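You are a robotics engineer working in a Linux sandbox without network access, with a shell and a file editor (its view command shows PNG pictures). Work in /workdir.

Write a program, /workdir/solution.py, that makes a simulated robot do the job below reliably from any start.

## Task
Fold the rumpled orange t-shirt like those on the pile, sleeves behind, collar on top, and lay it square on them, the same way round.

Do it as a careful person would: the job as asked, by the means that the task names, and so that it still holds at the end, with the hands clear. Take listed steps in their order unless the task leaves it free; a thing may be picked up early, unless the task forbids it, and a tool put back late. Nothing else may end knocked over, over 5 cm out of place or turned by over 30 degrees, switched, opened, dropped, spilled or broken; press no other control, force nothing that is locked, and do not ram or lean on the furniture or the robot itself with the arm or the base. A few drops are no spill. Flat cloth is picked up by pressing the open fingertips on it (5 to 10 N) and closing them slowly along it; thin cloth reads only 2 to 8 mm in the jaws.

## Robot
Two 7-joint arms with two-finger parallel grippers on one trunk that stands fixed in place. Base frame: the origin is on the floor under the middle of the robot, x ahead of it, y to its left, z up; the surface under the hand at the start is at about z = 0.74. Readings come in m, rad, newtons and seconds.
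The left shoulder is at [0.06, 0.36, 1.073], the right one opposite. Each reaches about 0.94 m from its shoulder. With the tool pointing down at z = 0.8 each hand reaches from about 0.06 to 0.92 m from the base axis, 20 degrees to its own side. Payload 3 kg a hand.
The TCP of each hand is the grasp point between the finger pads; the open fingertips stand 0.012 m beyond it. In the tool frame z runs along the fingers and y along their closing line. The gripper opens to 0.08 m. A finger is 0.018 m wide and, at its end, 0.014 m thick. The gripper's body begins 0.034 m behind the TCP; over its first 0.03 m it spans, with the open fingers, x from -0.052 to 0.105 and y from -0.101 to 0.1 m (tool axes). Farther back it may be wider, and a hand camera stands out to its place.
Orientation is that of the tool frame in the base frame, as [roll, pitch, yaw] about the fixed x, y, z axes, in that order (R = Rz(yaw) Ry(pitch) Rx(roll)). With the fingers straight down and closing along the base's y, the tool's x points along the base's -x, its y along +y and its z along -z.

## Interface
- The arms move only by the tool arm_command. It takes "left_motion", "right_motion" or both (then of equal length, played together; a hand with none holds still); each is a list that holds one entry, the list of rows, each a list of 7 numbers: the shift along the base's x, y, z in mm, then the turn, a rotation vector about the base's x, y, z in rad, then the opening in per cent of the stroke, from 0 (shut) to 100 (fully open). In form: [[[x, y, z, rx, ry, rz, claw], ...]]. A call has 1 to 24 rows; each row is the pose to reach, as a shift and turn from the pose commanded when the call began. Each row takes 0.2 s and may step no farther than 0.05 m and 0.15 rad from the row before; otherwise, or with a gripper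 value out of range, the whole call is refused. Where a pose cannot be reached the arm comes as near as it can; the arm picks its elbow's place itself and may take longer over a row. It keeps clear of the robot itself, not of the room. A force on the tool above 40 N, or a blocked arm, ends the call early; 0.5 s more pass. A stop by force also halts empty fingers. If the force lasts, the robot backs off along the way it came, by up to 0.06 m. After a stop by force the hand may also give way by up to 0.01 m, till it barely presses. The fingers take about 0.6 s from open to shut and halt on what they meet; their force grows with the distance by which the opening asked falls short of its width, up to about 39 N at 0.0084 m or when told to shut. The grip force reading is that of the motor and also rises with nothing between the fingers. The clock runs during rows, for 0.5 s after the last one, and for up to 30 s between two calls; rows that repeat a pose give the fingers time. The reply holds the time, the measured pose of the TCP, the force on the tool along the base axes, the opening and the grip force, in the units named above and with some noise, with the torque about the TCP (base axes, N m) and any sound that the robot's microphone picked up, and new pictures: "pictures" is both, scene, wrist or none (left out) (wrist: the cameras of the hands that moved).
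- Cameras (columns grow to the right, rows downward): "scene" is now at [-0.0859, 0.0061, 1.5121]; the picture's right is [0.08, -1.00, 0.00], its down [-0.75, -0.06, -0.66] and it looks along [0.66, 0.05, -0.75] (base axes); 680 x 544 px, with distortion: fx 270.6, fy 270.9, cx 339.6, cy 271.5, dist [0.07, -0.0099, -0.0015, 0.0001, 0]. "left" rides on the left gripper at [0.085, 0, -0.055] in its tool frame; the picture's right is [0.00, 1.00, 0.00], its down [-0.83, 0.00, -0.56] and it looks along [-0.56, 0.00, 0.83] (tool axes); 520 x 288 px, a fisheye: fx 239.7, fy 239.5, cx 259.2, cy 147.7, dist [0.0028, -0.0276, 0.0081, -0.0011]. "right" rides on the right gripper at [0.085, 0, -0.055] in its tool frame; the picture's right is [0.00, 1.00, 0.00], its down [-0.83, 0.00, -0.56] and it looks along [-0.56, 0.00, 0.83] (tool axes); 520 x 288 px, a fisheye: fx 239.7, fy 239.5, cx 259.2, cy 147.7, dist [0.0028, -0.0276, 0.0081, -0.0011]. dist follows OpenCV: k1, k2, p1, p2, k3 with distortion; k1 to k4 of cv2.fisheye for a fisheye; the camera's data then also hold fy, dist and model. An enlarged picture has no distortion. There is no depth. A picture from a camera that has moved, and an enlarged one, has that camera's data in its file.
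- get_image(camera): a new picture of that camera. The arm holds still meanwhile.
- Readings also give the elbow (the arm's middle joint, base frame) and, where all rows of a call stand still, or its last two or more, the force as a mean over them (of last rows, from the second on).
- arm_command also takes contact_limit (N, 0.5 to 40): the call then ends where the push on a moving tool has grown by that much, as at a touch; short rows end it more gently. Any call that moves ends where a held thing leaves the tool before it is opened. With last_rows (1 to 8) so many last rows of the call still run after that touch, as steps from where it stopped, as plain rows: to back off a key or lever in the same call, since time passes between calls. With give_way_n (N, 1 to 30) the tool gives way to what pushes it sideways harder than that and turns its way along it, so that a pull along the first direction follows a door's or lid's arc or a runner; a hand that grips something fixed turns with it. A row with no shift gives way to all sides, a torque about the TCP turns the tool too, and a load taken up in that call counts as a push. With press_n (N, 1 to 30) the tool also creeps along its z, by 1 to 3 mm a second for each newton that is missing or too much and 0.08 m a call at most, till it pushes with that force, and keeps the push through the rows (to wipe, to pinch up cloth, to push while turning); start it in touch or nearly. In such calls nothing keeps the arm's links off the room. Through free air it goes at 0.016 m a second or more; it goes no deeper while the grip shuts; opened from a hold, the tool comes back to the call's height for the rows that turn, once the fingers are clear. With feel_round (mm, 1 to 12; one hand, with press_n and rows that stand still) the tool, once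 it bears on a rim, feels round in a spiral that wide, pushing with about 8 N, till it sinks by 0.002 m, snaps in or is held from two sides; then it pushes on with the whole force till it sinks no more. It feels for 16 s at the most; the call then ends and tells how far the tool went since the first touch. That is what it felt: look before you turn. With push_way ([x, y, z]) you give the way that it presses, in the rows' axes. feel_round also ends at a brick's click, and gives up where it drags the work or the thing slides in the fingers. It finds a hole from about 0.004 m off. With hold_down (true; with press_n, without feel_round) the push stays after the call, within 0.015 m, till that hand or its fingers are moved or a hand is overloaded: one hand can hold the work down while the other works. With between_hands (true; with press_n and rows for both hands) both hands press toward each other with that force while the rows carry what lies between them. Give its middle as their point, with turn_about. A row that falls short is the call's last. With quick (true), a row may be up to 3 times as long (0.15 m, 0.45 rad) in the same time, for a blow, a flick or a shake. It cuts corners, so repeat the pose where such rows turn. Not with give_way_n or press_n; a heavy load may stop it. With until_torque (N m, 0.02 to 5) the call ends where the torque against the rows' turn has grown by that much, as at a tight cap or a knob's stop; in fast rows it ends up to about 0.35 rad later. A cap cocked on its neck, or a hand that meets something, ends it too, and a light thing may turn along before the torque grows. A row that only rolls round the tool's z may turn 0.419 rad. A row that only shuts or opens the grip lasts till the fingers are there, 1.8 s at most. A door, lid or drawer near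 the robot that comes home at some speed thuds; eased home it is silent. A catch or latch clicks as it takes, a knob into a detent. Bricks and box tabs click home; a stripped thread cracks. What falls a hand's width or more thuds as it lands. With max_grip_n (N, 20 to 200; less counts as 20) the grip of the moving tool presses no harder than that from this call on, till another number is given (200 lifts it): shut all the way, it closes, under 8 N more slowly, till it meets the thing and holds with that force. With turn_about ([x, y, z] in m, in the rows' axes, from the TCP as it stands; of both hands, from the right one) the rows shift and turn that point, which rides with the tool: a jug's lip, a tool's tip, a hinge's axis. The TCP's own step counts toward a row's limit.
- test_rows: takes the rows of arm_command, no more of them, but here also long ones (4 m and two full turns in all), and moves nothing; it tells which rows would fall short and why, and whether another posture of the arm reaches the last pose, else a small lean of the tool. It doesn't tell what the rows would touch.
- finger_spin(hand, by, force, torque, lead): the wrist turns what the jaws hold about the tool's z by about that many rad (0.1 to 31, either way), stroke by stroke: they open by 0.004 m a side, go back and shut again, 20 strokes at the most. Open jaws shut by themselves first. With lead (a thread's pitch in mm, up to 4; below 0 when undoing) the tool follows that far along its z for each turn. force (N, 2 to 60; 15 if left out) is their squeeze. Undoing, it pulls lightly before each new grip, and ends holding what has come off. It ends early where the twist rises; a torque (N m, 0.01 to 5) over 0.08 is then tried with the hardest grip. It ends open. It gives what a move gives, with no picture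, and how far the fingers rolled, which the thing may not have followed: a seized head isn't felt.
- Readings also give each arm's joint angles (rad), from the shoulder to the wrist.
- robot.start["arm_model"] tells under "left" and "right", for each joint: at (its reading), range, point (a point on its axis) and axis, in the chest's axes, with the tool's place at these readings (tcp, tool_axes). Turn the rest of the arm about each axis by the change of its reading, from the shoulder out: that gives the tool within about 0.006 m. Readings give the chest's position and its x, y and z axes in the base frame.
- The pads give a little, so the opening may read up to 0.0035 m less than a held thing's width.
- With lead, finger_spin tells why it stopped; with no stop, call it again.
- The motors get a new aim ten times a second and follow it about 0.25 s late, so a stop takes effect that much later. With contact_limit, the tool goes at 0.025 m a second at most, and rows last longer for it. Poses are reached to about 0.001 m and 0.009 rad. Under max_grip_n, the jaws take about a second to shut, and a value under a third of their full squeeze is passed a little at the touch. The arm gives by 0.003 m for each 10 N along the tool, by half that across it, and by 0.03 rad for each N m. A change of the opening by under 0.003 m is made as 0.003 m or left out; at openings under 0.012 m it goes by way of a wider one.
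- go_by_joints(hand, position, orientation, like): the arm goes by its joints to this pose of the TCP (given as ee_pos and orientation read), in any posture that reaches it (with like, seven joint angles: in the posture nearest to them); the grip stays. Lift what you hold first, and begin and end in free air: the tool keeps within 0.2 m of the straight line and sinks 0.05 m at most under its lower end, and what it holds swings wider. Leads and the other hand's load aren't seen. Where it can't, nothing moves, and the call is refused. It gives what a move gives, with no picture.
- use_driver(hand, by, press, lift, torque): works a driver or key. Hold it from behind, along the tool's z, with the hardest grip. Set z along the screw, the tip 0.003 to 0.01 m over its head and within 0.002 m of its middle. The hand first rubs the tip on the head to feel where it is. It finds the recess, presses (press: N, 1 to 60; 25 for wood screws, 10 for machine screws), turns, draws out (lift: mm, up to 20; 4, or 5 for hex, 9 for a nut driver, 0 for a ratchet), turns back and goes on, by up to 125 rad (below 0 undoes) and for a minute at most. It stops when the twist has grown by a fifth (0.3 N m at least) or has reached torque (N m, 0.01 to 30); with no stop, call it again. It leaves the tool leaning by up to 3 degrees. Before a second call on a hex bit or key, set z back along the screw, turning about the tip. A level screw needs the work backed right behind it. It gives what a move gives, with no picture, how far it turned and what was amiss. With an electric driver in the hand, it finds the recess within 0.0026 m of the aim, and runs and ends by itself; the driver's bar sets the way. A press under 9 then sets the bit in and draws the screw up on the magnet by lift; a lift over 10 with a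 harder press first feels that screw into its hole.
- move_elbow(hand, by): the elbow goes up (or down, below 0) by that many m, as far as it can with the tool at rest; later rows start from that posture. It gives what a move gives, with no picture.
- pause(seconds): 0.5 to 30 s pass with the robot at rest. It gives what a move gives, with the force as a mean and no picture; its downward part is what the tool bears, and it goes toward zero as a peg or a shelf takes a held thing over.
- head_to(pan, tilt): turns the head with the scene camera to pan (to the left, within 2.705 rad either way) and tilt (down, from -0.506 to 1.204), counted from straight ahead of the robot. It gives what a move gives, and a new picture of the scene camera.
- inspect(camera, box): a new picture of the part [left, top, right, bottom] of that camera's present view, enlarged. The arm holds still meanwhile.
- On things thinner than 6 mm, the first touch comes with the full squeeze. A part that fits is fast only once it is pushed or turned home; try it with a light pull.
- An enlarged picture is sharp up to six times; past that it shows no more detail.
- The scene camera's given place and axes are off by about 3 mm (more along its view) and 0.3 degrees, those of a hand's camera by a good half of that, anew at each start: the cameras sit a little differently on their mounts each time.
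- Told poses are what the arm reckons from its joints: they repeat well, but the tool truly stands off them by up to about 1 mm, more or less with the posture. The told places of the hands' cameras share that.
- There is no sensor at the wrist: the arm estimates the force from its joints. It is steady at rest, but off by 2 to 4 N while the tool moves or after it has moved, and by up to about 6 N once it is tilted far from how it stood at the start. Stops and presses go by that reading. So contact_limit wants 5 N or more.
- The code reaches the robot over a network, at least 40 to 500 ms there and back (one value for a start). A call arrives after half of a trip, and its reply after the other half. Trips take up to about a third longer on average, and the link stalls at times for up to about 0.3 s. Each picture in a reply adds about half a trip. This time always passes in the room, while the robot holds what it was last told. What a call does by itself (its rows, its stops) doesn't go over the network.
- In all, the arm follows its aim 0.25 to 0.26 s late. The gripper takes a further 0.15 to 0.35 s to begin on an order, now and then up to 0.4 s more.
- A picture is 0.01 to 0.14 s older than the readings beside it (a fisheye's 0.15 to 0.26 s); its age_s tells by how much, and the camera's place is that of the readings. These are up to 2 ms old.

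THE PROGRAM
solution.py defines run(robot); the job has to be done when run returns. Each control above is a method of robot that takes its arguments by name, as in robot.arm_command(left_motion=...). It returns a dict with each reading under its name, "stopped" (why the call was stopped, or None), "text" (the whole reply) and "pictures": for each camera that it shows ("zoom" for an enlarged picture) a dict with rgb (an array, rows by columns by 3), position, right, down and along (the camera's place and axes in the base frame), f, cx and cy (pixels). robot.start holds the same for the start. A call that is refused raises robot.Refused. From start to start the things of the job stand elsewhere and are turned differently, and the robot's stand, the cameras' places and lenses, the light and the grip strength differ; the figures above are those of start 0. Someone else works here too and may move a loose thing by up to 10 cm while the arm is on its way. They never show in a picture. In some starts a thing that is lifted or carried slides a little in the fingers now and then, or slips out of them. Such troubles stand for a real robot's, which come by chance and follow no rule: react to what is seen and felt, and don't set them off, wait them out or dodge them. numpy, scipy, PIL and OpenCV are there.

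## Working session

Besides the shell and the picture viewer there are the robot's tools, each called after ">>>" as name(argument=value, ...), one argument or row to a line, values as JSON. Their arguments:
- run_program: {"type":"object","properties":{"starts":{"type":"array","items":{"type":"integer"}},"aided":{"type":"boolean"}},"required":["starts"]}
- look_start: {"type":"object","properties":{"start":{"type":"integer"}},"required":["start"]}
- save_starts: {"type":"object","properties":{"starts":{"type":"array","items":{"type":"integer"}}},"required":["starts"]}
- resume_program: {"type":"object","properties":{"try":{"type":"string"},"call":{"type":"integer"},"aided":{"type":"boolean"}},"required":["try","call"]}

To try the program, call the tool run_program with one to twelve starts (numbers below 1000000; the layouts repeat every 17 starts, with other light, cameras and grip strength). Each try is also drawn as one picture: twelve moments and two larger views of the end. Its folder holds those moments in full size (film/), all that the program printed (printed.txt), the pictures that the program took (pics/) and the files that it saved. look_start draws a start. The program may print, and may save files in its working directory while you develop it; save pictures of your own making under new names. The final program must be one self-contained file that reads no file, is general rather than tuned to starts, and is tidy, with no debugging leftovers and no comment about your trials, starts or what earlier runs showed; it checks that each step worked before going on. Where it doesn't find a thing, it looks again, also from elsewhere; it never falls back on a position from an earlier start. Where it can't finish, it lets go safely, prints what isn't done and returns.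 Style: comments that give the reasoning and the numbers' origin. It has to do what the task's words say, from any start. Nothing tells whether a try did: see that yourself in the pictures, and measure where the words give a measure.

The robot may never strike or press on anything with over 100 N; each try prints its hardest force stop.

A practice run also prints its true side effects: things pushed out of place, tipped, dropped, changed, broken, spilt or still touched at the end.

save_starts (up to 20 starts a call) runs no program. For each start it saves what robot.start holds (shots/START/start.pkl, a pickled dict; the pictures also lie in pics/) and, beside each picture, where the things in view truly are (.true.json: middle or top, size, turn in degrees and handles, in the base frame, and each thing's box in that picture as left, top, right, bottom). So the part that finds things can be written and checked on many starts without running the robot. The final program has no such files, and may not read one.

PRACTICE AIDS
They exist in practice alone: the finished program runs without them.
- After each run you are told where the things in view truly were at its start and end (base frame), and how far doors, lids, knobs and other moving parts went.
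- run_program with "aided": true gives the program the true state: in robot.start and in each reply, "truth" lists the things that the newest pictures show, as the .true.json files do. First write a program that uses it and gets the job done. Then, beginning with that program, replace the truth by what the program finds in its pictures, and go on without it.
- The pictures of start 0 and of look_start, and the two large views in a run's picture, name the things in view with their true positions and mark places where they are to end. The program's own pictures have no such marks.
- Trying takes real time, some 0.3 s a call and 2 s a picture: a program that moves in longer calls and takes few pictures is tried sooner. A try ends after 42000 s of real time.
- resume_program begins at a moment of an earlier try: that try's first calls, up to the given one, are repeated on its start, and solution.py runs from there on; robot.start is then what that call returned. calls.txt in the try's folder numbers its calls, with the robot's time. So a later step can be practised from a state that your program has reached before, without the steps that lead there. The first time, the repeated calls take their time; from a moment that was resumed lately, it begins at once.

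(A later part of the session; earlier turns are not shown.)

```bash
cd /workdir; cat runs/005_start16/log.txt
```

```text
only: dt=1.3 z=0.7999 Fz=1.0 gap=0.0 g=26.7 
only2: dt=1.7 z=0.8 Fz=-1.0 gap=0.0 g=27.8 
0.5mm: dt=1.7 z=0.7997 Fz=-0.5 gap=0.0 g=28.1 
1mm: dt=1.6 z=0.8 Fz=0.7 gap=0.0 g=28.1 
2mm: dt=1.3 z=0.8004 Fz=0.8 gap=0.0 g=28.0 
4mm: dt=1.3 z=0.8002 Fz=1.4 gap=0.0 g=28.1 
ramp1mm: dt=2.2 z=0.7999 Fz=0.8 gap=0.0 g=27.6 
ramp2mm: dt=1.7 z=0.8 Fz=0.8 gap=0.0 g=27.8 
open only: dt=1.3 z=0.8 Fz=0.5 gap=0.0358 g=0.1 
open 2mm: dt=1.3 z=0.7999 Fz=0.1 gap=0.0358 g=0.1 
press only: dt=2.0 z=0.7525 Fz=8.5 gap=0.0 g=28.1 
press 2mm: dt=1.9 z=0.7526 Fz=-0.6 gap=0.0198 g=3.4 stopped in row 6 (left hand): the force on the tool passed its limit at 40 N (the readings
press ramp: dt=3.1 z=0.7525 Fz=8.0 gap=0.0 g=27.8 
press only: dt=1.6 z=0.7522 Fz=0.3 gap=0.0 g=27.7 stopped in row 4 (left hand): the force on the tool passed its limit at 40 N (the readings
press 2mm: dt=1.9 z=0.7524 Fz=7.4 gap=0.0 g=25.2 
press ramp: dt=3.0 z=0.7524 Fz=6.1 gap=0.0 g=27.2 
press only: dt=2.1 z=0.7523 Fz=6.2 gap=0.0 g=27.9 
press 2mm: dt=1.9 z=0.7524 Fz=1.0 gap=0.0 g=0.1 stopped in row 6 (left hand): the force on the tool passed its limit at 40 N (the readings
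press ramp: dt=1.4 z=0.7527 Fz=1.1 gap=0.0358 g=3.9 stopped in row 4 (left hand): the force on the tool passed its limit at 40 N (the readings
press still: dt=1.3 z=0.7524 Fz=9.5 gap=0.0403 g=0.0 
touch: dt=0.8 z=0.7559 Fz=1.1 gap=0.0403 g=0.1 
touch: dt=1.4 z=0.7523 Fz=1.4 gap=0.0403 g=0.0 stopped in row 3 (left hand): the force on the tool changed by as much as was asked; the c
max only: dt=1.3 z=0.7997 Fz=1.2 gap=0.0 g=27.1 
max press only: dt=2.0 z=0.7524 Fz=5.3 gap=0.0 g=27.7 
max press only: dt=1.9 z=0.753 Fz=1.0 gap=0.0144 g=3.2 stopped in row 4 (left hand): the force on the tool passed its limit at 40 N (the readings
max 2mm: dt=1.5 z=0.7987 Fz=0.6 gap=0.0 g=28.1 
(0.42, 0.3) 0.78 True lean=0.00 [0.4196, 0.3, 0.7793] [0.082, 0.244, 0.059, 2.798, -0.082, 0.098, -1.351] [0.2149, 0.3419, 1.36] []
(0.38, 0.2) 0.78 True lean=0.00 [0.3796, 0.2, 0.7799] [0.23, 0.239, 0.148, 2.812, -0.33, 0.094, -0.869] [0.2071, 0.3129, 1.3611] []
(0.34, 0.15) 0.78 True lean=0.00 [0.3391, 0.15, 0.78] [0.344, 0.234, 0.183, 2.827, -0.45, 0.089, -0.6] [0.198, 0.295, 1.362] []
(0.34, 0.0) 0.78 True lean=0.00 [0.3387, -0.0001, 0.7794] [0.438, 0.414, 0.38, 2.491, -0.525, 0.304, -0.278] [0.2251, 0.249, 1.3322] []
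(0.45, 0.5) 0.78 True lean=0.00 [0.4493, 0.5001, 0.7793] [-0.337, 0.309, -0.003, 2.649, 0.035, 0.183, -1.576] [0.2251, 0.4178, 1.3489] []
(0.8, 0.2) 0.92 False lean=0.00 [0.7907, 0.2073, 0.9197] [-0.01, 0.81, 0.314, 1.281, -0.258, 1.087, -2.761] [0.3428, 0.338, 1.2341] []
(0.8, 0.2) 0.78 False lean=0.02 [0.7916, 0.2061, 0.911] [-0.01, 0.817, 0.311, 1.299, -0.265, 1.051, -2.754] [0.3441, 0.338, 1.2319] []
(0.8, 0.2) 0.92 False lean=0.03 [0.7929, 0.2067, 0.9114] [-0.023, 0.808, 0.321, 1.318, -0.262, 1.021, -2.77] [0.343, 0.3409, 1.2351] []
(0.85, 0.1) 0.92 False lean=0.09 [0.7968, 0.202, 0.9075] [-0.031, 0.799, 0.325, 1.363, -0.264, 0.93, -2.754] [0.3421, 0.342, 1.237] []
(0.85, 0.1) 0.78 False lean=0.17 [0.8035, 0.1945, 0.898] [-0.03, 0.798, 0.321, 1.415, -0.286, 0.799, -2.737] [0.3421, 0.342, 1.237] []
(0.85, 0.1) 0.92 False lean=0.24 [0.8084, 0.1833, 0.9001] [-0.026, 0.794, 0.325, 1.443, -0.291, 0.714, -2.712] [0.341, 0.341, 1.239] []
(0.86, 0.0) 0.92 False lean=0.30 [0.8145, 0.1647, 0.9011] [-0.009, 0.805, 0.326, 1.447, -0.316, 0.637, -2.704] [0.342, 0.336, 1.236] []
(0.86, 0.0) 0.78 True lean=1.00 [0.8599, 0.0009, 0.7795] [0.405, 1.461, -0.096, 0.852, -0.431, -0.18, -2.491] [0.36, 0.2401, 1.0261] []
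(0.86, 0.0) 0.92 False lean=0.79 [0.8615, 0.0025, 0.8501] [0.297, 1.185, 0.143, 1.079, -0.483, 0.105, -2.639] [0.3661, 0.254, 1.1159] []
(0.6, -0.3) 0.78 True lean=0.55 [0.6006, -0.2999, 0.7795] [0.689, 1.269, 0.293, 1.021, -0.548, 0.356, -2.73] [0.2959, 0.1351, 1.0911] []
(0.45, 0.5) 0.78 True lean=0.00 [0.4498, 0.4997, 0.7792] [-0.347, 0.309, 0.005, 2.649, 0.017, 0.183, -1.56] [0.224, 0.419, 1.3488] []
```

```bash
cd /workdir; grep -B1 "!! stopped" runs/005_start16/full.txt | grep -v "^--" | sed -E 's/\(the readings.*//; s/ \| left joints.*//' | cut -c1-190
```

```text
[58s t=38.3] 6 rows {'press_n': 7, 'push_way': [0, 0, -1]} NOT DONE | l [0.5521, 0.45, 0.7526] err=3 yaw=0.00 lean=0.00 F=[-0.2, -0.2, -0.6] gap=0.0198 g=3.4
   !! stopped in row 6 (left hand): the force on the tool passed its limit at 40 N 
[74s t=45.9] 4 rows {'press_n': 7, 'push_way': [0, 0, -1]} NOT DONE | l [0.5492, 0.4508, 0.7522] err=4 yaw=0.00 lean=0.00 F=[-0.1, -1.0, 0.3] gap=0.0 g=27.7
   !! stopped in row 4 (left hand): the force on the tool passed its limit at 40 N 
[101s t=60.8] 6 rows {'press_n': 7, 'push_way': [0, 0, -1]} NOT DONE | l [0.5529, 0.4516, 0.7524] err=4 yaw=0.00 lean=0.00 F=[0.0, -1.1, 1.0] gap=0.0 g=0.1
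   !! stopped in row 6 (left hand): the force on the tool passed its limit at 40 N 
[107s t=63.6] 8 rows {'press_n': 7, 'push_way': [0, 0, -1]} NOT DONE | l [0.5489, 0.4494, 0.7527] err=4 yaw=0.00 lean=0.00 F=[0.1, -1.3, 1.1] gap=0.0358 g=3.9
   !! stopped in row 4 (left hand): the force on the tool passed its limit at 40 N 
[120s t=70.1] 7 rows {'contact_limit': 5} NOT DONE | l [0.55, 0.4497, 0.7523] err=12 yaw=0.00 lean=0.00 F=[0.1, -0.7, 1.4] gap=0.0403 g=0.0
   !! stopped in row 3 (left hand): the force on the tool changed by as much as was asked; the commanded pose now lies on the row's line, as far along as the tool got
[140s t=79.9] 4 rows {'max_grip_n': 40, 'press_n': 7, 'push_way': [0, 0, -1]} NOT DONE | l [0.5508, 0.4497, 0.753] err=3 yaw=0.00 lean=0.00 F=[0.1, -0.2, 1.0] gap=0.0144 g=3.2
   !! stopped in row 4 (left hand): the force on the tool passed its limit at 40 N 
[205s t=109.3] 14 rows  NOT DONE | l [0.7907, 0.2073, 0.9197] err=12 yaw=-3.14 lean=0.00 F=[0.6, -0.7, 0.4] gap=0.04 g=0.1
   !! stopped in row 14 (left hand): the force on the tool passed its limit at 94 N 
[207s t=110.3] 3 rows  NOT DONE | l [0.7916, 0.2061, 0.911] err=131 yaw=-3.14 lean=0.00 F=[-2.8, 0.0, -0.2] gap=0.04 g=0.1
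   !! stopped in row 2 (left hand): the force on the tool passed its limit at 52 N 
[209s t=111.5] 1 rows  NOT DONE | l [0.7929, 0.2067, 0.9114] err=13 yaw=-3.14 lean=0.00 F=[-4.6, 1.4, 2.9] gap=0.04 g=0.0
   !! stopped in row 1 (left hand): the force on the tool passed its limit at 47 N 
[211s t=112.5] 4 rows  NOT DONE | l [0.7968, 0.202, 0.9075] err=116 yaw=-3.30 lean=0.30 F=[-5.1, 0.6, 1.0] gap=0.04 g=0.0
   !! stopped in row 2 (left hand): the force on the tool passed its limit at 42 N 
[214s t=113.5] 4 rows  NOT DONE | l [0.8035, 0.1945, 0.898] err=158 yaw=-3.30 lean=0.37 F=[-6.0, -0.2, 0.1] gap=0.04 g=0.1
   !! stopped in row 2 (left hand): the force on the tool passed its limit at 103 N 
[215s t=114.5] 3 rows  NOT DONE | l [0.8084, 0.1833, 0.9001] err=95 yaw=-3.30 lean=0.30 F=[-0.4, -2.0, 0.6] gap=0.04 g=0.0
   !! stopped in row 2 (left hand): the force on the tool passed its limit at 58 N 
[218s t=115.6] 5 rows  NOT DONE | l [0.8145, 0.1647, 0.9011] err=172 yaw=-3.40 lean=0.60 F=[-12.2, -3.3, 4.5] gap=0.04 g=0.1
   !! stopped in row 3 (left hand): the force on the tool passed its limit at 60 N 
[227s t=119.2] 3 rows  NOT DONE | l [0.8615, 0.0025, 0.8501] err=70 yaw=-3.40 lean=0.60 F=[-1.5, -1.4, 1.8] gap=0.04 g=0.1
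   !! stopped in row 3 (left hand): the force on the tool passed its limit at 90 N 
```

View /workdir/runs/005_start16/film.png

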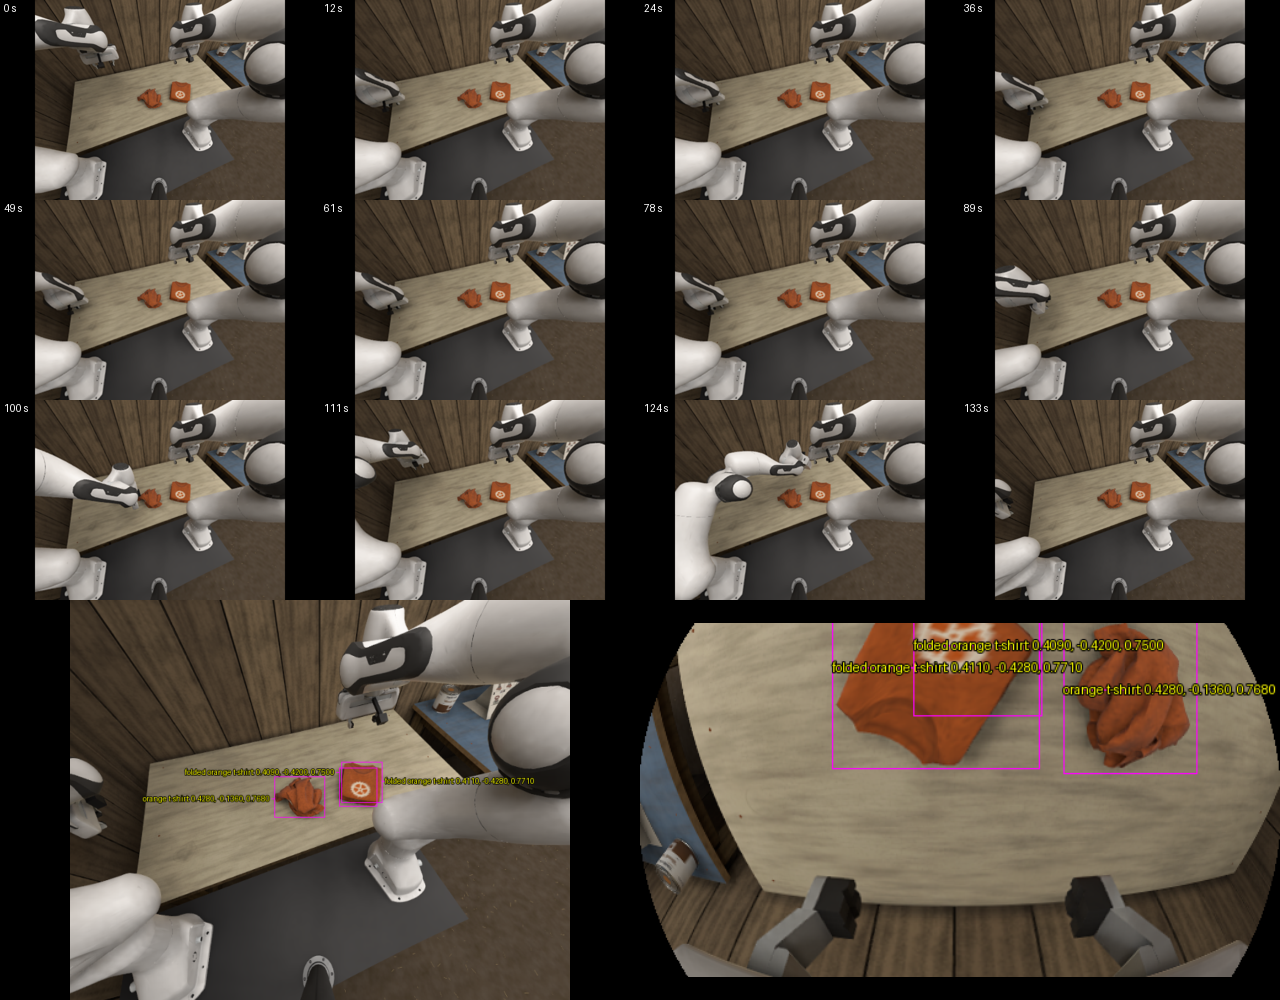

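```bash
cd /workdir; ls; ls dev runs | head -80; cat dev/core.py
```

```text
dev
pics
runs
shots
solution.py
start0
dev:
base.py
core.py
fake.py
log.py
p1.py
p2.py
p3.py
p4.py
sheet.py
t1.py

runs:
002_start0
003_start0
003_start10
003_start13
003_start15
003_start8
003_start9
004_start0
004_start1
004_start10
004_start12
004_start13
004_start15
004_start2
004_start3
004_start5
004_start7
004_start8
004_start9
005_start16
import math
from typing import NamedTuple

import cv2
import numpy as np
from scipy import ndimage, optimize
from scipy.spatial.transform import Rotation

HANDS = ("left", "right")
SIDE = {"left": 1, "right": -1}
UP = np.array([0.0, 0.0, 1.0])
NOMINAL_TOP = 0.74
TIP = 0.012
HALF_FINGER = 0.009


class GiveUp(Exception):
    pass


def unit(v):
    v = np.asarray(v, float)
    return v / max(np.linalg.norm(v), 1e-9)


def heading(v):
    return math.atan2(v[1], v[0])


def way(angle):
    return np.array([math.cos(angle), math.sin(angle)])


def normal(v):
    return np.array([-v[1], v[0]])


def wrap(angle):
    return (angle + math.pi) % (2 * math.pi) - math.pi


def dist(a, b):
    return float(np.linalg.norm(np.subtract(a, b)))


def at(xy, z):
    return np.array([xy[0], xy[1], z], float)


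# ---------------------------------------------------------------- arms

class Pose(NamedTuple):
    pos: np.ndarray
    yaw: float
    lean: np.ndarray
    claw: float

    def rotation(self):
        tip = Rotation.from_rotvec([self.lean[1], -self.lean[0], 0.0])
        return tip * Rotation.from_euler("z", self.yaw) * Rotation.from_euler("y", math.pi)

    def toward(self, other, share):
        return Pose(*(a + (b - a) * share for a, b in zip(self, other)))


def shoulder(hand):
    return np.array([0.06, 0.36 * SIDE[hand], 1.073])


def outward(hand, pos):
    return unit(np.asarray(pos)[:2] - shoulder(hand)[:2])


def stretch_of(hand, pos, lean):
    size = np.linalg.norm(lean)
    axis = at(unit(lean) * math.sin(size), -math.cos(size))
    arm = pos - 0.207 * axis - shoulder(hand)
    along = arm @ axis
    return math.hypot(along, np.linalg.norm(arm - along * axis) - 0.088)


def lean_to_reach(hand, pos, toward=None, most=1.3, limit=0.69):
    toward = outward(hand, pos) if toward is None else toward
    for size in np.arange(0, most + 1e-6, 0.025):
        if stretch_of(hand, pos, toward * size) <= limit:
            return toward * size
    return None


def wrist_room(hand, pos, yaw):
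    joint = SIDE[hand] * (yaw - heading(outward(hand, pos)))
    return min(joint + 3.648, 2.077 - joint)


class Arms:
    def __init__(self, robot):
        self.robot = robot
        self.reading = robot.start
        self.pose = {}
        for hand in HANDS:
            self.pose[hand] = self.measured(hand, None)

    def measured(self, hand, near):
        r = self.reading
        pos = np.array(r[hand + "_ee_pos"], float)
        turn = Rotation.from_euler("xyz", r[hand + "_orientation"])
        axis = turn.apply(UP)
        lean = unit(axis[:2]) * math.acos(min(1.0, -axis[2]))
        upright = Rotation.from_rotvec([-lean[1], lean[0], 0.0]) * turn
        yaw = heading(-upright.apply([1.0, 0, 0]))
        about = heading(outward(hand, pos)) + SIDE[hand] * r[hand + "_joint angles"][6]
        claw = near.claw if near else (0.0 if r[hand + "_grip_force"] > 3 else min(100.0, r[hand + "_finger_gap"] / 0.0008))
        return Pose(pos, about + wrap(yaw - about), lean, claw)

    def gap(self, hand):
        return self.reading[hand + "_finger_gap"]

    def force(self, hand):
        return np.array(self.reading[hand + "_wrist_force"], float)

    def send(self, rows, **options):
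        motion = {}
        for hand in rows[0]:
            base = self.pose[hand]
            back = base.rotation().inv()
            motion[hand + "_motion"] = [[[*map(float, (row[hand].pos - base.pos) * 1000),
                                          *map(float, (row[hand].rotation() * back).as_rotvec()),
                                          float(np.clip(row[hand].claw, 0, 100))] for row in rows]]
        self.reading = self.robot.arm_command(pictures="none", **motion, **options)
        done = not self.reading["stopped"] and "short" not in self.reading["text"]
        for hand, goal in rows[-1].items():
            here = self.measured(hand, goal)
            done &= dist(here.pos, goal.pos) < 0.03
        for hand, goal in rows[-1].items():
            self.pose[hand] = goal if done and "press_n" not in options else self.measured(hand, goal)
        LOG(self, rows, options, done)  #DEV
        return done

    def move(self, *stages, step=0.047, **options):
        hands = [h for h in HANDS if any(h in s for s in stages)]
        now = {h: self.pose[h] for h in hands}
        rows = []
        for stage in stages:
            goal = {h: stage.get(h, now[h]) for h in hands}
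            count = stage.get("rows", 1)
            for h in hands:
                turn = math.hypot(goal[h].yaw - now[h].yaw, dist(goal[h].lean, now[h].lean)) * 1.1
                turn = min(turn * 1.3, abs(goal[h].yaw - now[h].yaw) + dist(goal[h].lean, now[h].lean))
                count = max(count, math.ceil(dist(goal[h].pos, now[h].pos) / stage.get("step", step)), math.ceil(turn / 0.145))
            rows += [{h: now[h].toward(goal[h], k / count) for h in hands} for k in range(1, count + 1)]
            now = goal
        while rows:
            count = min(24, len(rows))
            while max(abs(rows[count - 1][h].yaw - self.pose[h].yaw) + dist(rows[count - 1][h].lean, self.pose[h].lean) for h in hands) > 3.0:
                count -= 1
            if not self.send(rows[:count], **options):
                return False
            rows = rows[count:]
        return True

    def aim(self, hand, pos, yaw=None, claw=None, lean=None):
        pos = np.asarray(pos, float)
        now = self.pose[hand]
        if lean is None:
            lean = lean_to_reach(hand, pos)
            if lean is None:
                lean = outward(hand, pos) * 1.0
        return Pose(pos, now.yaw if yaw is None else yaw, lean, now.claw if claw is None else claw)


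# ---------------------------------------------------------------- pictures

def project(cam, points):
    rel = np.asarray(points, float) - cam["position"]
    depth = np.maximum(rel @ cam["along"], 1e-3)
    x, y = rel @ cam["right"] / depth, rel @ cam["down"] / depth
    k = cam.get("dist")
    if k is not None and cam.get("model") == "fisheye":
        r = np.hypot(x, y) + 1e-9
        t = np.arctan(r)
        grow = t * (1 + k[0] * t**2 + k[1] * t**4 + k[2] * t**6 + k[3] * t**8) / r
        x, y = x * grow, y * grow
    elif k is not None:
        r2 = np.minimum(x * x + y * y, 4.0)
        grow = 1 + k[0] * r2 + k[1] * r2**2 + k[4] * r2**3
        x, y = (x * grow + 2 * k[2] * x * y + k[3] * (r2 + 2 * x * x),
                y * grow + k[2] * (r2 + 2 * y * y) + 2 * k[3] * x * y)
    return np.stack([cam["f"] * x + cam["cx"], cam.get("fy", cam["f"]) * y + cam["cy"]], -1)


def resample(cam, points):
    uv = project(cam, points).astype(np.float32)
    return cv2.remap(cam["rgb"], uv[..., 0], uv[..., 1], cv2.INTER_LINEAR)


def redness(rgb):
    f = cv2.GaussianBlur(rgb.astype(np.float32), (0, 0), 0.8)
    return (f[..., 0] - f[..., 1]) / (f[..., 0] + f[..., 1] + 12)


class Plan:
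    """A picture redrawn as a map of a level plane: rows run along x, columns along y."""

    def __init__(self, cam, z, low, high, cell=0.002):
        self.low, self.cell = np.array(low, float), cell
        xs, ys = (np.arange(a, b, cell) for a, b in zip(low, high))
        self.xy = np.stack(np.meshgrid(xs, ys, indexing="ij"), -1)
        self.rgb = resample(cam, np.dstack([self.xy, np.full(self.xy.shape[:2], z)]))
        self.orange = redness(self.rgb) > 0.16

    def index(self, xy):
        return (np.asarray(xy) - self.low) / self.cell

    def read(self, grid, xy):
        ij = self.index(xy)
        return ndimage.map_coordinates(np.asarray(grid, np.float32), np.moveaxis(np.atleast_2d(ij), -1, 0), order=1, mode="nearest")

    def outline(self, mask):
        rims, _ = cv2.findContours(mask.astype(np.uint8), cv2.RETR_EXTERNAL, cv2.CHAIN_APPROX_NONE)
        return self.low + max(rims, key=len)[:, 0, ::-1] * self.cell

    def blobs(self, within=None, least=0.004):
        mask = self.orange if within is None else self.orange & within
        mask = ndimage.binary_opening(ndimage.binary_fill_holes(mask), iterations=1)
        labels, count = ndimage.label(mask)
        found = [labels == k for k in range(1, count + 1) if (labels == k).sum() * self.cell**2 > least]
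        return sorted(found, key=lambda m: -m.sum())
```

```bash
cd /workdir; cat dev/log.py; cat dev/p3.py; cat dev/fake.py; cat dev/sheet.py
```

```text
import time, pickle
_T0=time.time(); _N=[0]; _TRUTH=[None]
def _truth(rep):
    for t in rep.get('truth',[]) or []:
        if 'own_corners' in t: _TRUTH[0]=t; return t
def LOG(arms, rows, options, done):
    r=arms.reading; t=_truth(r)
    s=f"[{time.time()-_T0:.0f}s t={r['t']}] {len(rows)} rows {options or ''} {'' if done else 'NOT DONE'}"
    for h in rows[0]:
        s+=f" | {h[0]} {r[h+'_ee_pos']} err={dist(r[h+'_ee_pos'],rows[-1][h].pos)*1000:.0f} yaw={rows[-1][h].yaw:.2f} lean={np.linalg.norm(rows[-1][h].lean):.2f} F={r[h+'_wrist_force']} gap={r[h+'_finger_gap']} g={r[h+'_grip_force']}"
    print(s, flush=True)
    if not done or r['stopped']: print('   !!', r['stopped'], '|', ' / '.join(l for l in r['text'].split('\n') if not l.startswith(('left_','right_','chest','head','t:'))))
    if t: print('      T', t['own_corners'], t['neck'], t['lies_open'], t['top_z'])
def KEEP(name, **what):
    _N[0]+=1
    what['truth']=_TRUTH[0]
    pickle.dump(what, open(f'k{_N[0]:02d}_{name}.pkl','wb'))
    print('   keep', _N[0], name, flush=True)
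LAY={0:0.6105,1:0.4585,2:0.6274,3:0.5425,4:0.5904,5:0.4799,6:0.4323,7:0.5441,8:0.6322,9:0.5885,10:0.5816,11:0.6428,12:0.5078,13:0.5464,14:0.5243,15:0.5398,16:0.5756}
NEAR={0:.285,1:.19,2:.28,3:.235,4:.44,5:.24,6:.24,7:.285,8:.24,9:.29,10:.29,11:.39,12:.29,13:.24,14:.24,15:.24,16:.19}
def layout(robot):
    return min(LAY,key=lambda k:abs(LAY[k]-robot.start['left_ee_pos'][0]))
class X:
    def __init__(s, robot):
        s.robot=robot; s.a=Arms(robot); s.scene=robot.start['pictures']['scene']; s.k=layout(robot)
        s.top=0.74; s.near=NEAR[s.k]; _truth(robot.start)
        s.pile=[t for t in robot.start['truth'] if 'yaw' in t][0]
        s.yc=max(0.03,s.pile['centre'][1]+0.14+0.27)
    def zoom(s, pts):
        uv=project(s.scene,pts); lo=np.maximum(uv.min(0),0); hi=np.minimum(uv.max(0),[679,543])
        rep=s.robot.inspect(camera='scene',box=[int(v) for v in (*lo,*hi)]); _truth(rep)
        return rep['pictures']['zoom']
    def park(s):
        a=s.a
        up={h:a.aim(h,at(a.pose[h].pos,max(a.pose[h].pos[2],0.95))) for h in HANDS}
        a.move(up,{h:a.aim(h,[0.45,0.56*SIDE[h],1.08],yaw=-SIDE[h]*1.2,claw=50) for h in HANDS})
    def look(s,name):
        lo,hi=(s.near-0.02,s.yc-0.45),(s.near+0.7,s.yc+0.45)
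        cam=s.zoom([[x,y,s.top] for x in (lo[0],hi[0]) for y in (lo[1],hi[1])])
        p=Plan(cam,s.top+0.003,lo,hi)
        bl=[m for m in p.blobs() if dist(p.xy[m].mean(0),s.pile['centre'][:2])>0.12]
        pts=p.xy[bl[0]]
        lo,hi=pts.min(0)-0.05,pts.max(0)+0.05
        cam2=s.zoom([[x,y,s.top] for x in (lo[0],hi[0]) for y in (lo[1],hi[1])])
        KEEP(name,cam=cam2,wide=cam,lo=lo,hi=hi)
        return p,bl[0]
    def grip_pose(s,h,xy,close,turn=0.0):
        best=None
        for dev in (0,0.3,-0.3,0.6,-0.6,0.9,-0.9,1.2,-1.2,1.57):
            for k in range(-3,4):
                yaw=close+dev-math.pi/2+k*math.pi
                pos=at(xy,s.top+0.012)
                if min(wrist_room(h,pos,yaw),wrist_room(h,pos,yaw+turn))<0.25: continue
                fwd=way(yaw); sign=1 if fwd@outward(h,pos)>0 else -1
                lean=lean_to_reach(h,pos,fwd*sign,0.2 if sign>0 else 0.6)
                if lean is None: continue
                cost=abs(dev)+2*np.linalg.norm(lean)+0.1*abs(yaw+turn+SIDE[h]*1.57)
                if best is None or cost<best[0]: best=(cost,yaw,lean)
        if best is None: return None
        size=np.linalg.norm(best[2])
        return Pose(at(xy,s.top+TIP*math.cos(size)+HALF_FINGER*math.sin(size)),best[1],best[2],50)
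    def pinch(s,grips,slow=False):
        a=s.a
        lift=lambda dz:{h:g._replace(pos=g.pos+UP*dz) for h,g in grips.items()}
        a.move({h:a.aim(h,g.pos+UP*0.16,g.yaw,g.claw) for h,g in grips.items()})
        a.move(lift(0.03),{**lift(0.008),'rows':2})
        a.move({**{h:a.pose[h] for h in grips},'rows':3},{**{h:a.pose[h]._replace(claw=0) for h in grips},'rows':2 if slow else 1},press_n=7,push_way=[0,0,-1])
    def release(s,hands):
        a=s.a
        o={h:a.pose[h]._replace(claw=45) for h in hands}
        a.move(o,{h:a.aim(h,p.pos+UP*0.14,claw=45) for h,p in o.items()})
    def rope(s,xy,close):
        a=s.a; h='left'
        g=s.grip_pose(h,xy,close); s.pinch({h:g},slow=s.k%2)
        x=s.near+0.2; y0=s.yc-0.22
        a.move({h:a.aim(h,a.pose[h].pos+UP*0.2)},{h:a.aim(h,[x,y0,1.27])},{h:a.aim(h,[x,y0+0.05,1.12])},{h:a.aim(h,[x,y0+0.42,0.79])},{h:a.aim(h,[x,y0+0.46,0.77])})
        s.release([h]); s.park()
    def two(s,P,Q,closeP=None,closeQ=None,known=None):
        a=s.a
        if P[1]<Q[1]: P,Q,closeP,closeQ=Q,P,closeQ,closeP
        d=unit(P-Q); turn=wrap(math.pi/2-heading(d))
        g={'left':s.grip_pose('left',P,heading(d)+math.pi/2 if closeP is None else closeP,turn),'right':s.grip_pose('right',Q,heading(d)+math.pi/2 if closeQ is None else closeQ,turn)}
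        print('grips',g)
        s.pinch(g,slow=s.k%2)
        w=max(dist(P,Q),0.22); x=s.near+0.25; Z=1.22
        yaw={h:g[h].yaw+turn for h in HANDS}
        line=lambda x,z,w:{h:a.aim(h,[x,s.yc+SIDE[h]*w/2,z],yaw[h]) for h in HANDS}
        a.move({h:a.aim(h,a.pose[h].pos+UP*0.15) for h in HANDS},line(x,Z,w))
        box=[[x,s.yc+j*0.35,z] for j in(-1,1) for z in(0.72,1.27)]
        KEEP('hang',cam=s.zoom(box),pose={h:tuple(v) for h,v in a.pose.items()})
        if known and known-0.04>w:
            a.move(line(x,Z,known-0.04))
            KEEP('hang',cam=s.zoom(box),pose={h:tuple(v) for h,v in a.pose.items()})
        w0=a.pose['left'].pos[1]-a.pose['right'].pos[1]
        a.move(line(x,Z,w0+0.2),step=0.01,contact_limit=5)
        w=a.pose['left'].pos[1]-a.pose['right'].pos[1]
        print('stretched to',w)
        cam=s.zoom(box); KEEP('taut',cam=cam,pose={h:tuple(v) for h,v in a.pose.items()})
        w-=0.01
        e=s.near+0.05
        a.move(line(e+0.45,1.17,w),line(e+0.42,1.08,w),line(e+0.06,0.80,w),line(e,0.765,w))
        s.release(HANDS); s.park()
def run(robot):
    s=X(robot); a=s.a; k=s.k
    s.park()
    p,m=s.look('heap')
    t=_TRUTH[0]; oc=np.array(t['own_corners'])[:,:2]; c=np.array(t['centre'][:2])
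    tgt=[oc[2],np.array(t['neck'][:2]),oc[1]][k%3]
    d=unit(tgt-c)
    s.rope(tgt-d*0.003,heading(d)+math.pi/2)
    p,m=s.look('rope')
    o=p.outline(m); P=o[np.argmax(o[:,1])]; Q=o[np.argmin(o[:,1])]; d=unit(P-Q)
    s.two(P-d*0.012,Q+d*0.012)
    for r in range(2):
        p,m=s.look('two')
        t=_TRUTH[0]; oc=np.array(t['own_corners'])[:,:2]; c=np.array(t['centre'][:2])
        deep=ndimage.distance_transform_edt(m)*p.cell; dd=p.read(deep,oc)
        print('depth',dd)
        pairs=[((2,3),0.46),((0,1),0.27),((0,3),0.3),((1,2),0.3)]
        if r==1: pairs=pairs[:2]
        sc=[max(dd[i],dd[j])+max(0,0.2-dist(oc[i],oc[j]))+0.004*n for n,((i,j),_) in enumerate(pairs)]
        (i,j),kn=pairs[int(np.argmin(sc))]; print('pair',i,j)
        if i+j==3: kn=None
        s.two(oc[i]+unit(c-oc[i])*0.012,oc[j]+unit(c-oc[j])*0.012,known=kn)
        if i+j!=3: break
    s.look('end')
"""Kinematic stand-in: checks the rows' form and replays start pictures."""
import sys,pickle,json,runpy,numpy as np,os
from scipy.spatial.transform import Rotation as R
class Refused(Exception): pass
class Fake:
    Refused=Refused
    def __init__(s,k):
        s.start=pickle.load(open(f'/workdir/shots/{k}/start.pkl','rb'))
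        s.start['truth']=json.load(open(f'/workdir/shots/{k}/pics/000_scene.true.json'))['things']
        s.r=dict(s.start); s.t=0
    def arm_command(s,pictures=None,**kw):
        r=dict(s.r); n=0
        for h in('left','right'):
            if h+'_motion' not in kw: continue
            rows=np.array(kw[h+'_motion'][0]); assert 1<=len(rows)<=24; n=len(rows)
            prev=np.zeros(7); m=3 if kw.get('quick') else 1
            for row in rows:
                assert np.linalg.norm(row[:3]-prev[:3])<=50*m,row
                assert (R.from_rotvec(row[3:6])*R.from_rotvec(prev[3:6]).inv()).magnitude()<=0.15*m
                assert np.linalg.norm(row[3:6]-prev[3:6])<=0.3*m
                prev=row
            p=np.array(r[h+'_ee_pos'])+prev[:3]/1000
            ro=R.from_rotvec(prev[3:6])*R.from_euler('xyz',r[h+'_orientation'])
            import math
            sg=1 if h=='left' else -1
            az=lambda p:math.atan2(p[1]-0.36*sg,p[0]-0.06)
            q=list(r[h+'_joint angles']); q[6]+=sg*(prev[5]-az(p)+az(r[h+'_ee_pos'])); r[h+'_joint angles']=q
            r[h+'_ee_pos']=[round(float(v),4) for v in p]; r[h+'_orientation']=list(ro.as_euler('xyz'))
            r[h+'_finger_gap']=max(0.004,prev[6]*0.0008)
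        s.t+=n*0.2+0.7; r['t']=round(s.t,1); s.r=r
        return r
    def inspect(s,camera,box):
        assert box[2]>box[0] and box[3]>box[1]
        return {'pictures':{'zoom':s.start['pictures'][camera]},'truth':s.start['truth'],'stopped':None}
    def get_image(s,camera):
        return {'pictures':{camera:s.start['pictures'][camera]},'truth':s.start['truth'],'stopped':None}
    def head_to(s,pan,tilt): return {**s.r,'pictures':s.start['pictures']}
    def pause(s,seconds): return s.r
if __name__=='__main__':
    os.makedirs('/tmp/fk',exist_ok=True); os.chdir('/tmp/fk')
    for k in map(int,sys.argv[1:]): print('=====',k); runpy.run_path('/workdir/solution.py')['run'](Fake(k))
import sys,glob,pickle,re; sys.path.insert(0,'/workdir/dev')
from core import *
def top(f,res=0.002,size=0.64):
    d=pickle.load(open(f,'rb')); c=(np.array(d['lo'])+d['hi'])/2
    p=Plan(d['cam'],0.743,c-size/2,c+size/2-1e-6,res); im=p.rgb.copy()
    t=d.get('truth')
    if t:
        for n,q in enumerate(t['own_corners']+[t['neck']]):
            i,j=p.index(q[:2]); cv2.circle(im,(int(j),int(i)),3,[(0,0,255),(0,0,255),(0,255,0),(0,255,0),(255,0,255)][n],-1)
    im=im[::-1,::-1].copy()
    cv2.putText(im,re.search(r'start(\d+)',f).group(1)+' '+f.split('/')[-1][:-4],(3,14),0,0.5,(255,255,0),1)
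    return im
def grid(rows,out):
    n=max(map(len,rows)); z=np.zeros_like([r for r in rows if r][0][0])
    cv2.imwrite(out,np.vstack([np.hstack(r+[z]*(n-len(r))) for r in rows])[...,::-1])
if __name__=='__main__':
    run=sys.argv[1]; pat=sys.argv[2]; res=float(sys.argv[3]); rows=[]
    for k in sys.argv[4:]:
        rows.append([top(f,res) for f in sorted(glob.glob(f'/workdir/runs/{run}_start{k}/k*.pkl')) if re.search(pat,f)])
    grid(rows,'/workdir/pics/a.png')
```

View /workdir/start0/pics/000_scene.png

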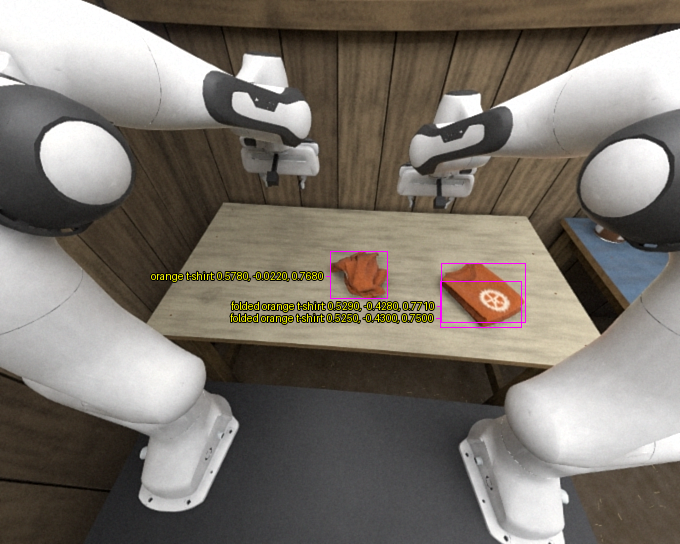

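```bash
cd /workdir; python3 dev/sheet.py 004 'heap|rope|two|end' 0.0022 0 1 2 3 5 7; python3 -c "
import cv2; print(cv2.imread('pics/a.png').shape)"; cat shots/0/pics/000_scene.true.json; ls runs/004_start10
```

```text
(1746, 1455, 3)
{"time_s": 0.0, "things": [{"name": "orange t-shirt", "centre": [0.578, -0.022, 0.768], "corners": [[0.497, -0.111, 0.753], [0.688, -0.041, 0.751], [0.629, 0.093, 0.747], [0.478, -0.015, 0.778]], "top_z": 0.813, "own_corners": [[0.558, -0.084, 0.742], [0.646, -0.058, 0.742], [0.674, -0.029, 0.741], [0.494, -0.064, 0.741]], "lies_open": 0.2, "neck": [0.601, 0.077, 0.742], "box": [330, 251, 387, 298]}, {"name": "folded orange t-shirt", "centre": [0.529, -0.428, 0.771], "size": [0.189, 0.229, 0.021], "yaw": -58.0, "tilt": 0, "foot_top_z": [0.761, 0.782], "box": [441, 263, 525, 322]}, {"name": "folded orange t-shirt", "centre": [0.525, -0.43, 0.75], "size": [0.189, 0.229, 0.021], "yaw": -61.0, "tilt": 0, "foot_top_z": [0.738, 0.762], "box": [440, 281, 521, 327]}]}calls.txt
film
film.png
k01_heap.pkl
k02_rope.pkl
k03_hang.pkl
k04_taut.pkl
k05_two.pkl
k06_hang.pkl
k07_taut.pkl
k08_two.pkl
k09_hang.pkl
k10_taut.pkl
k11_end.pkl
pics
printed.txt
solution.py
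```

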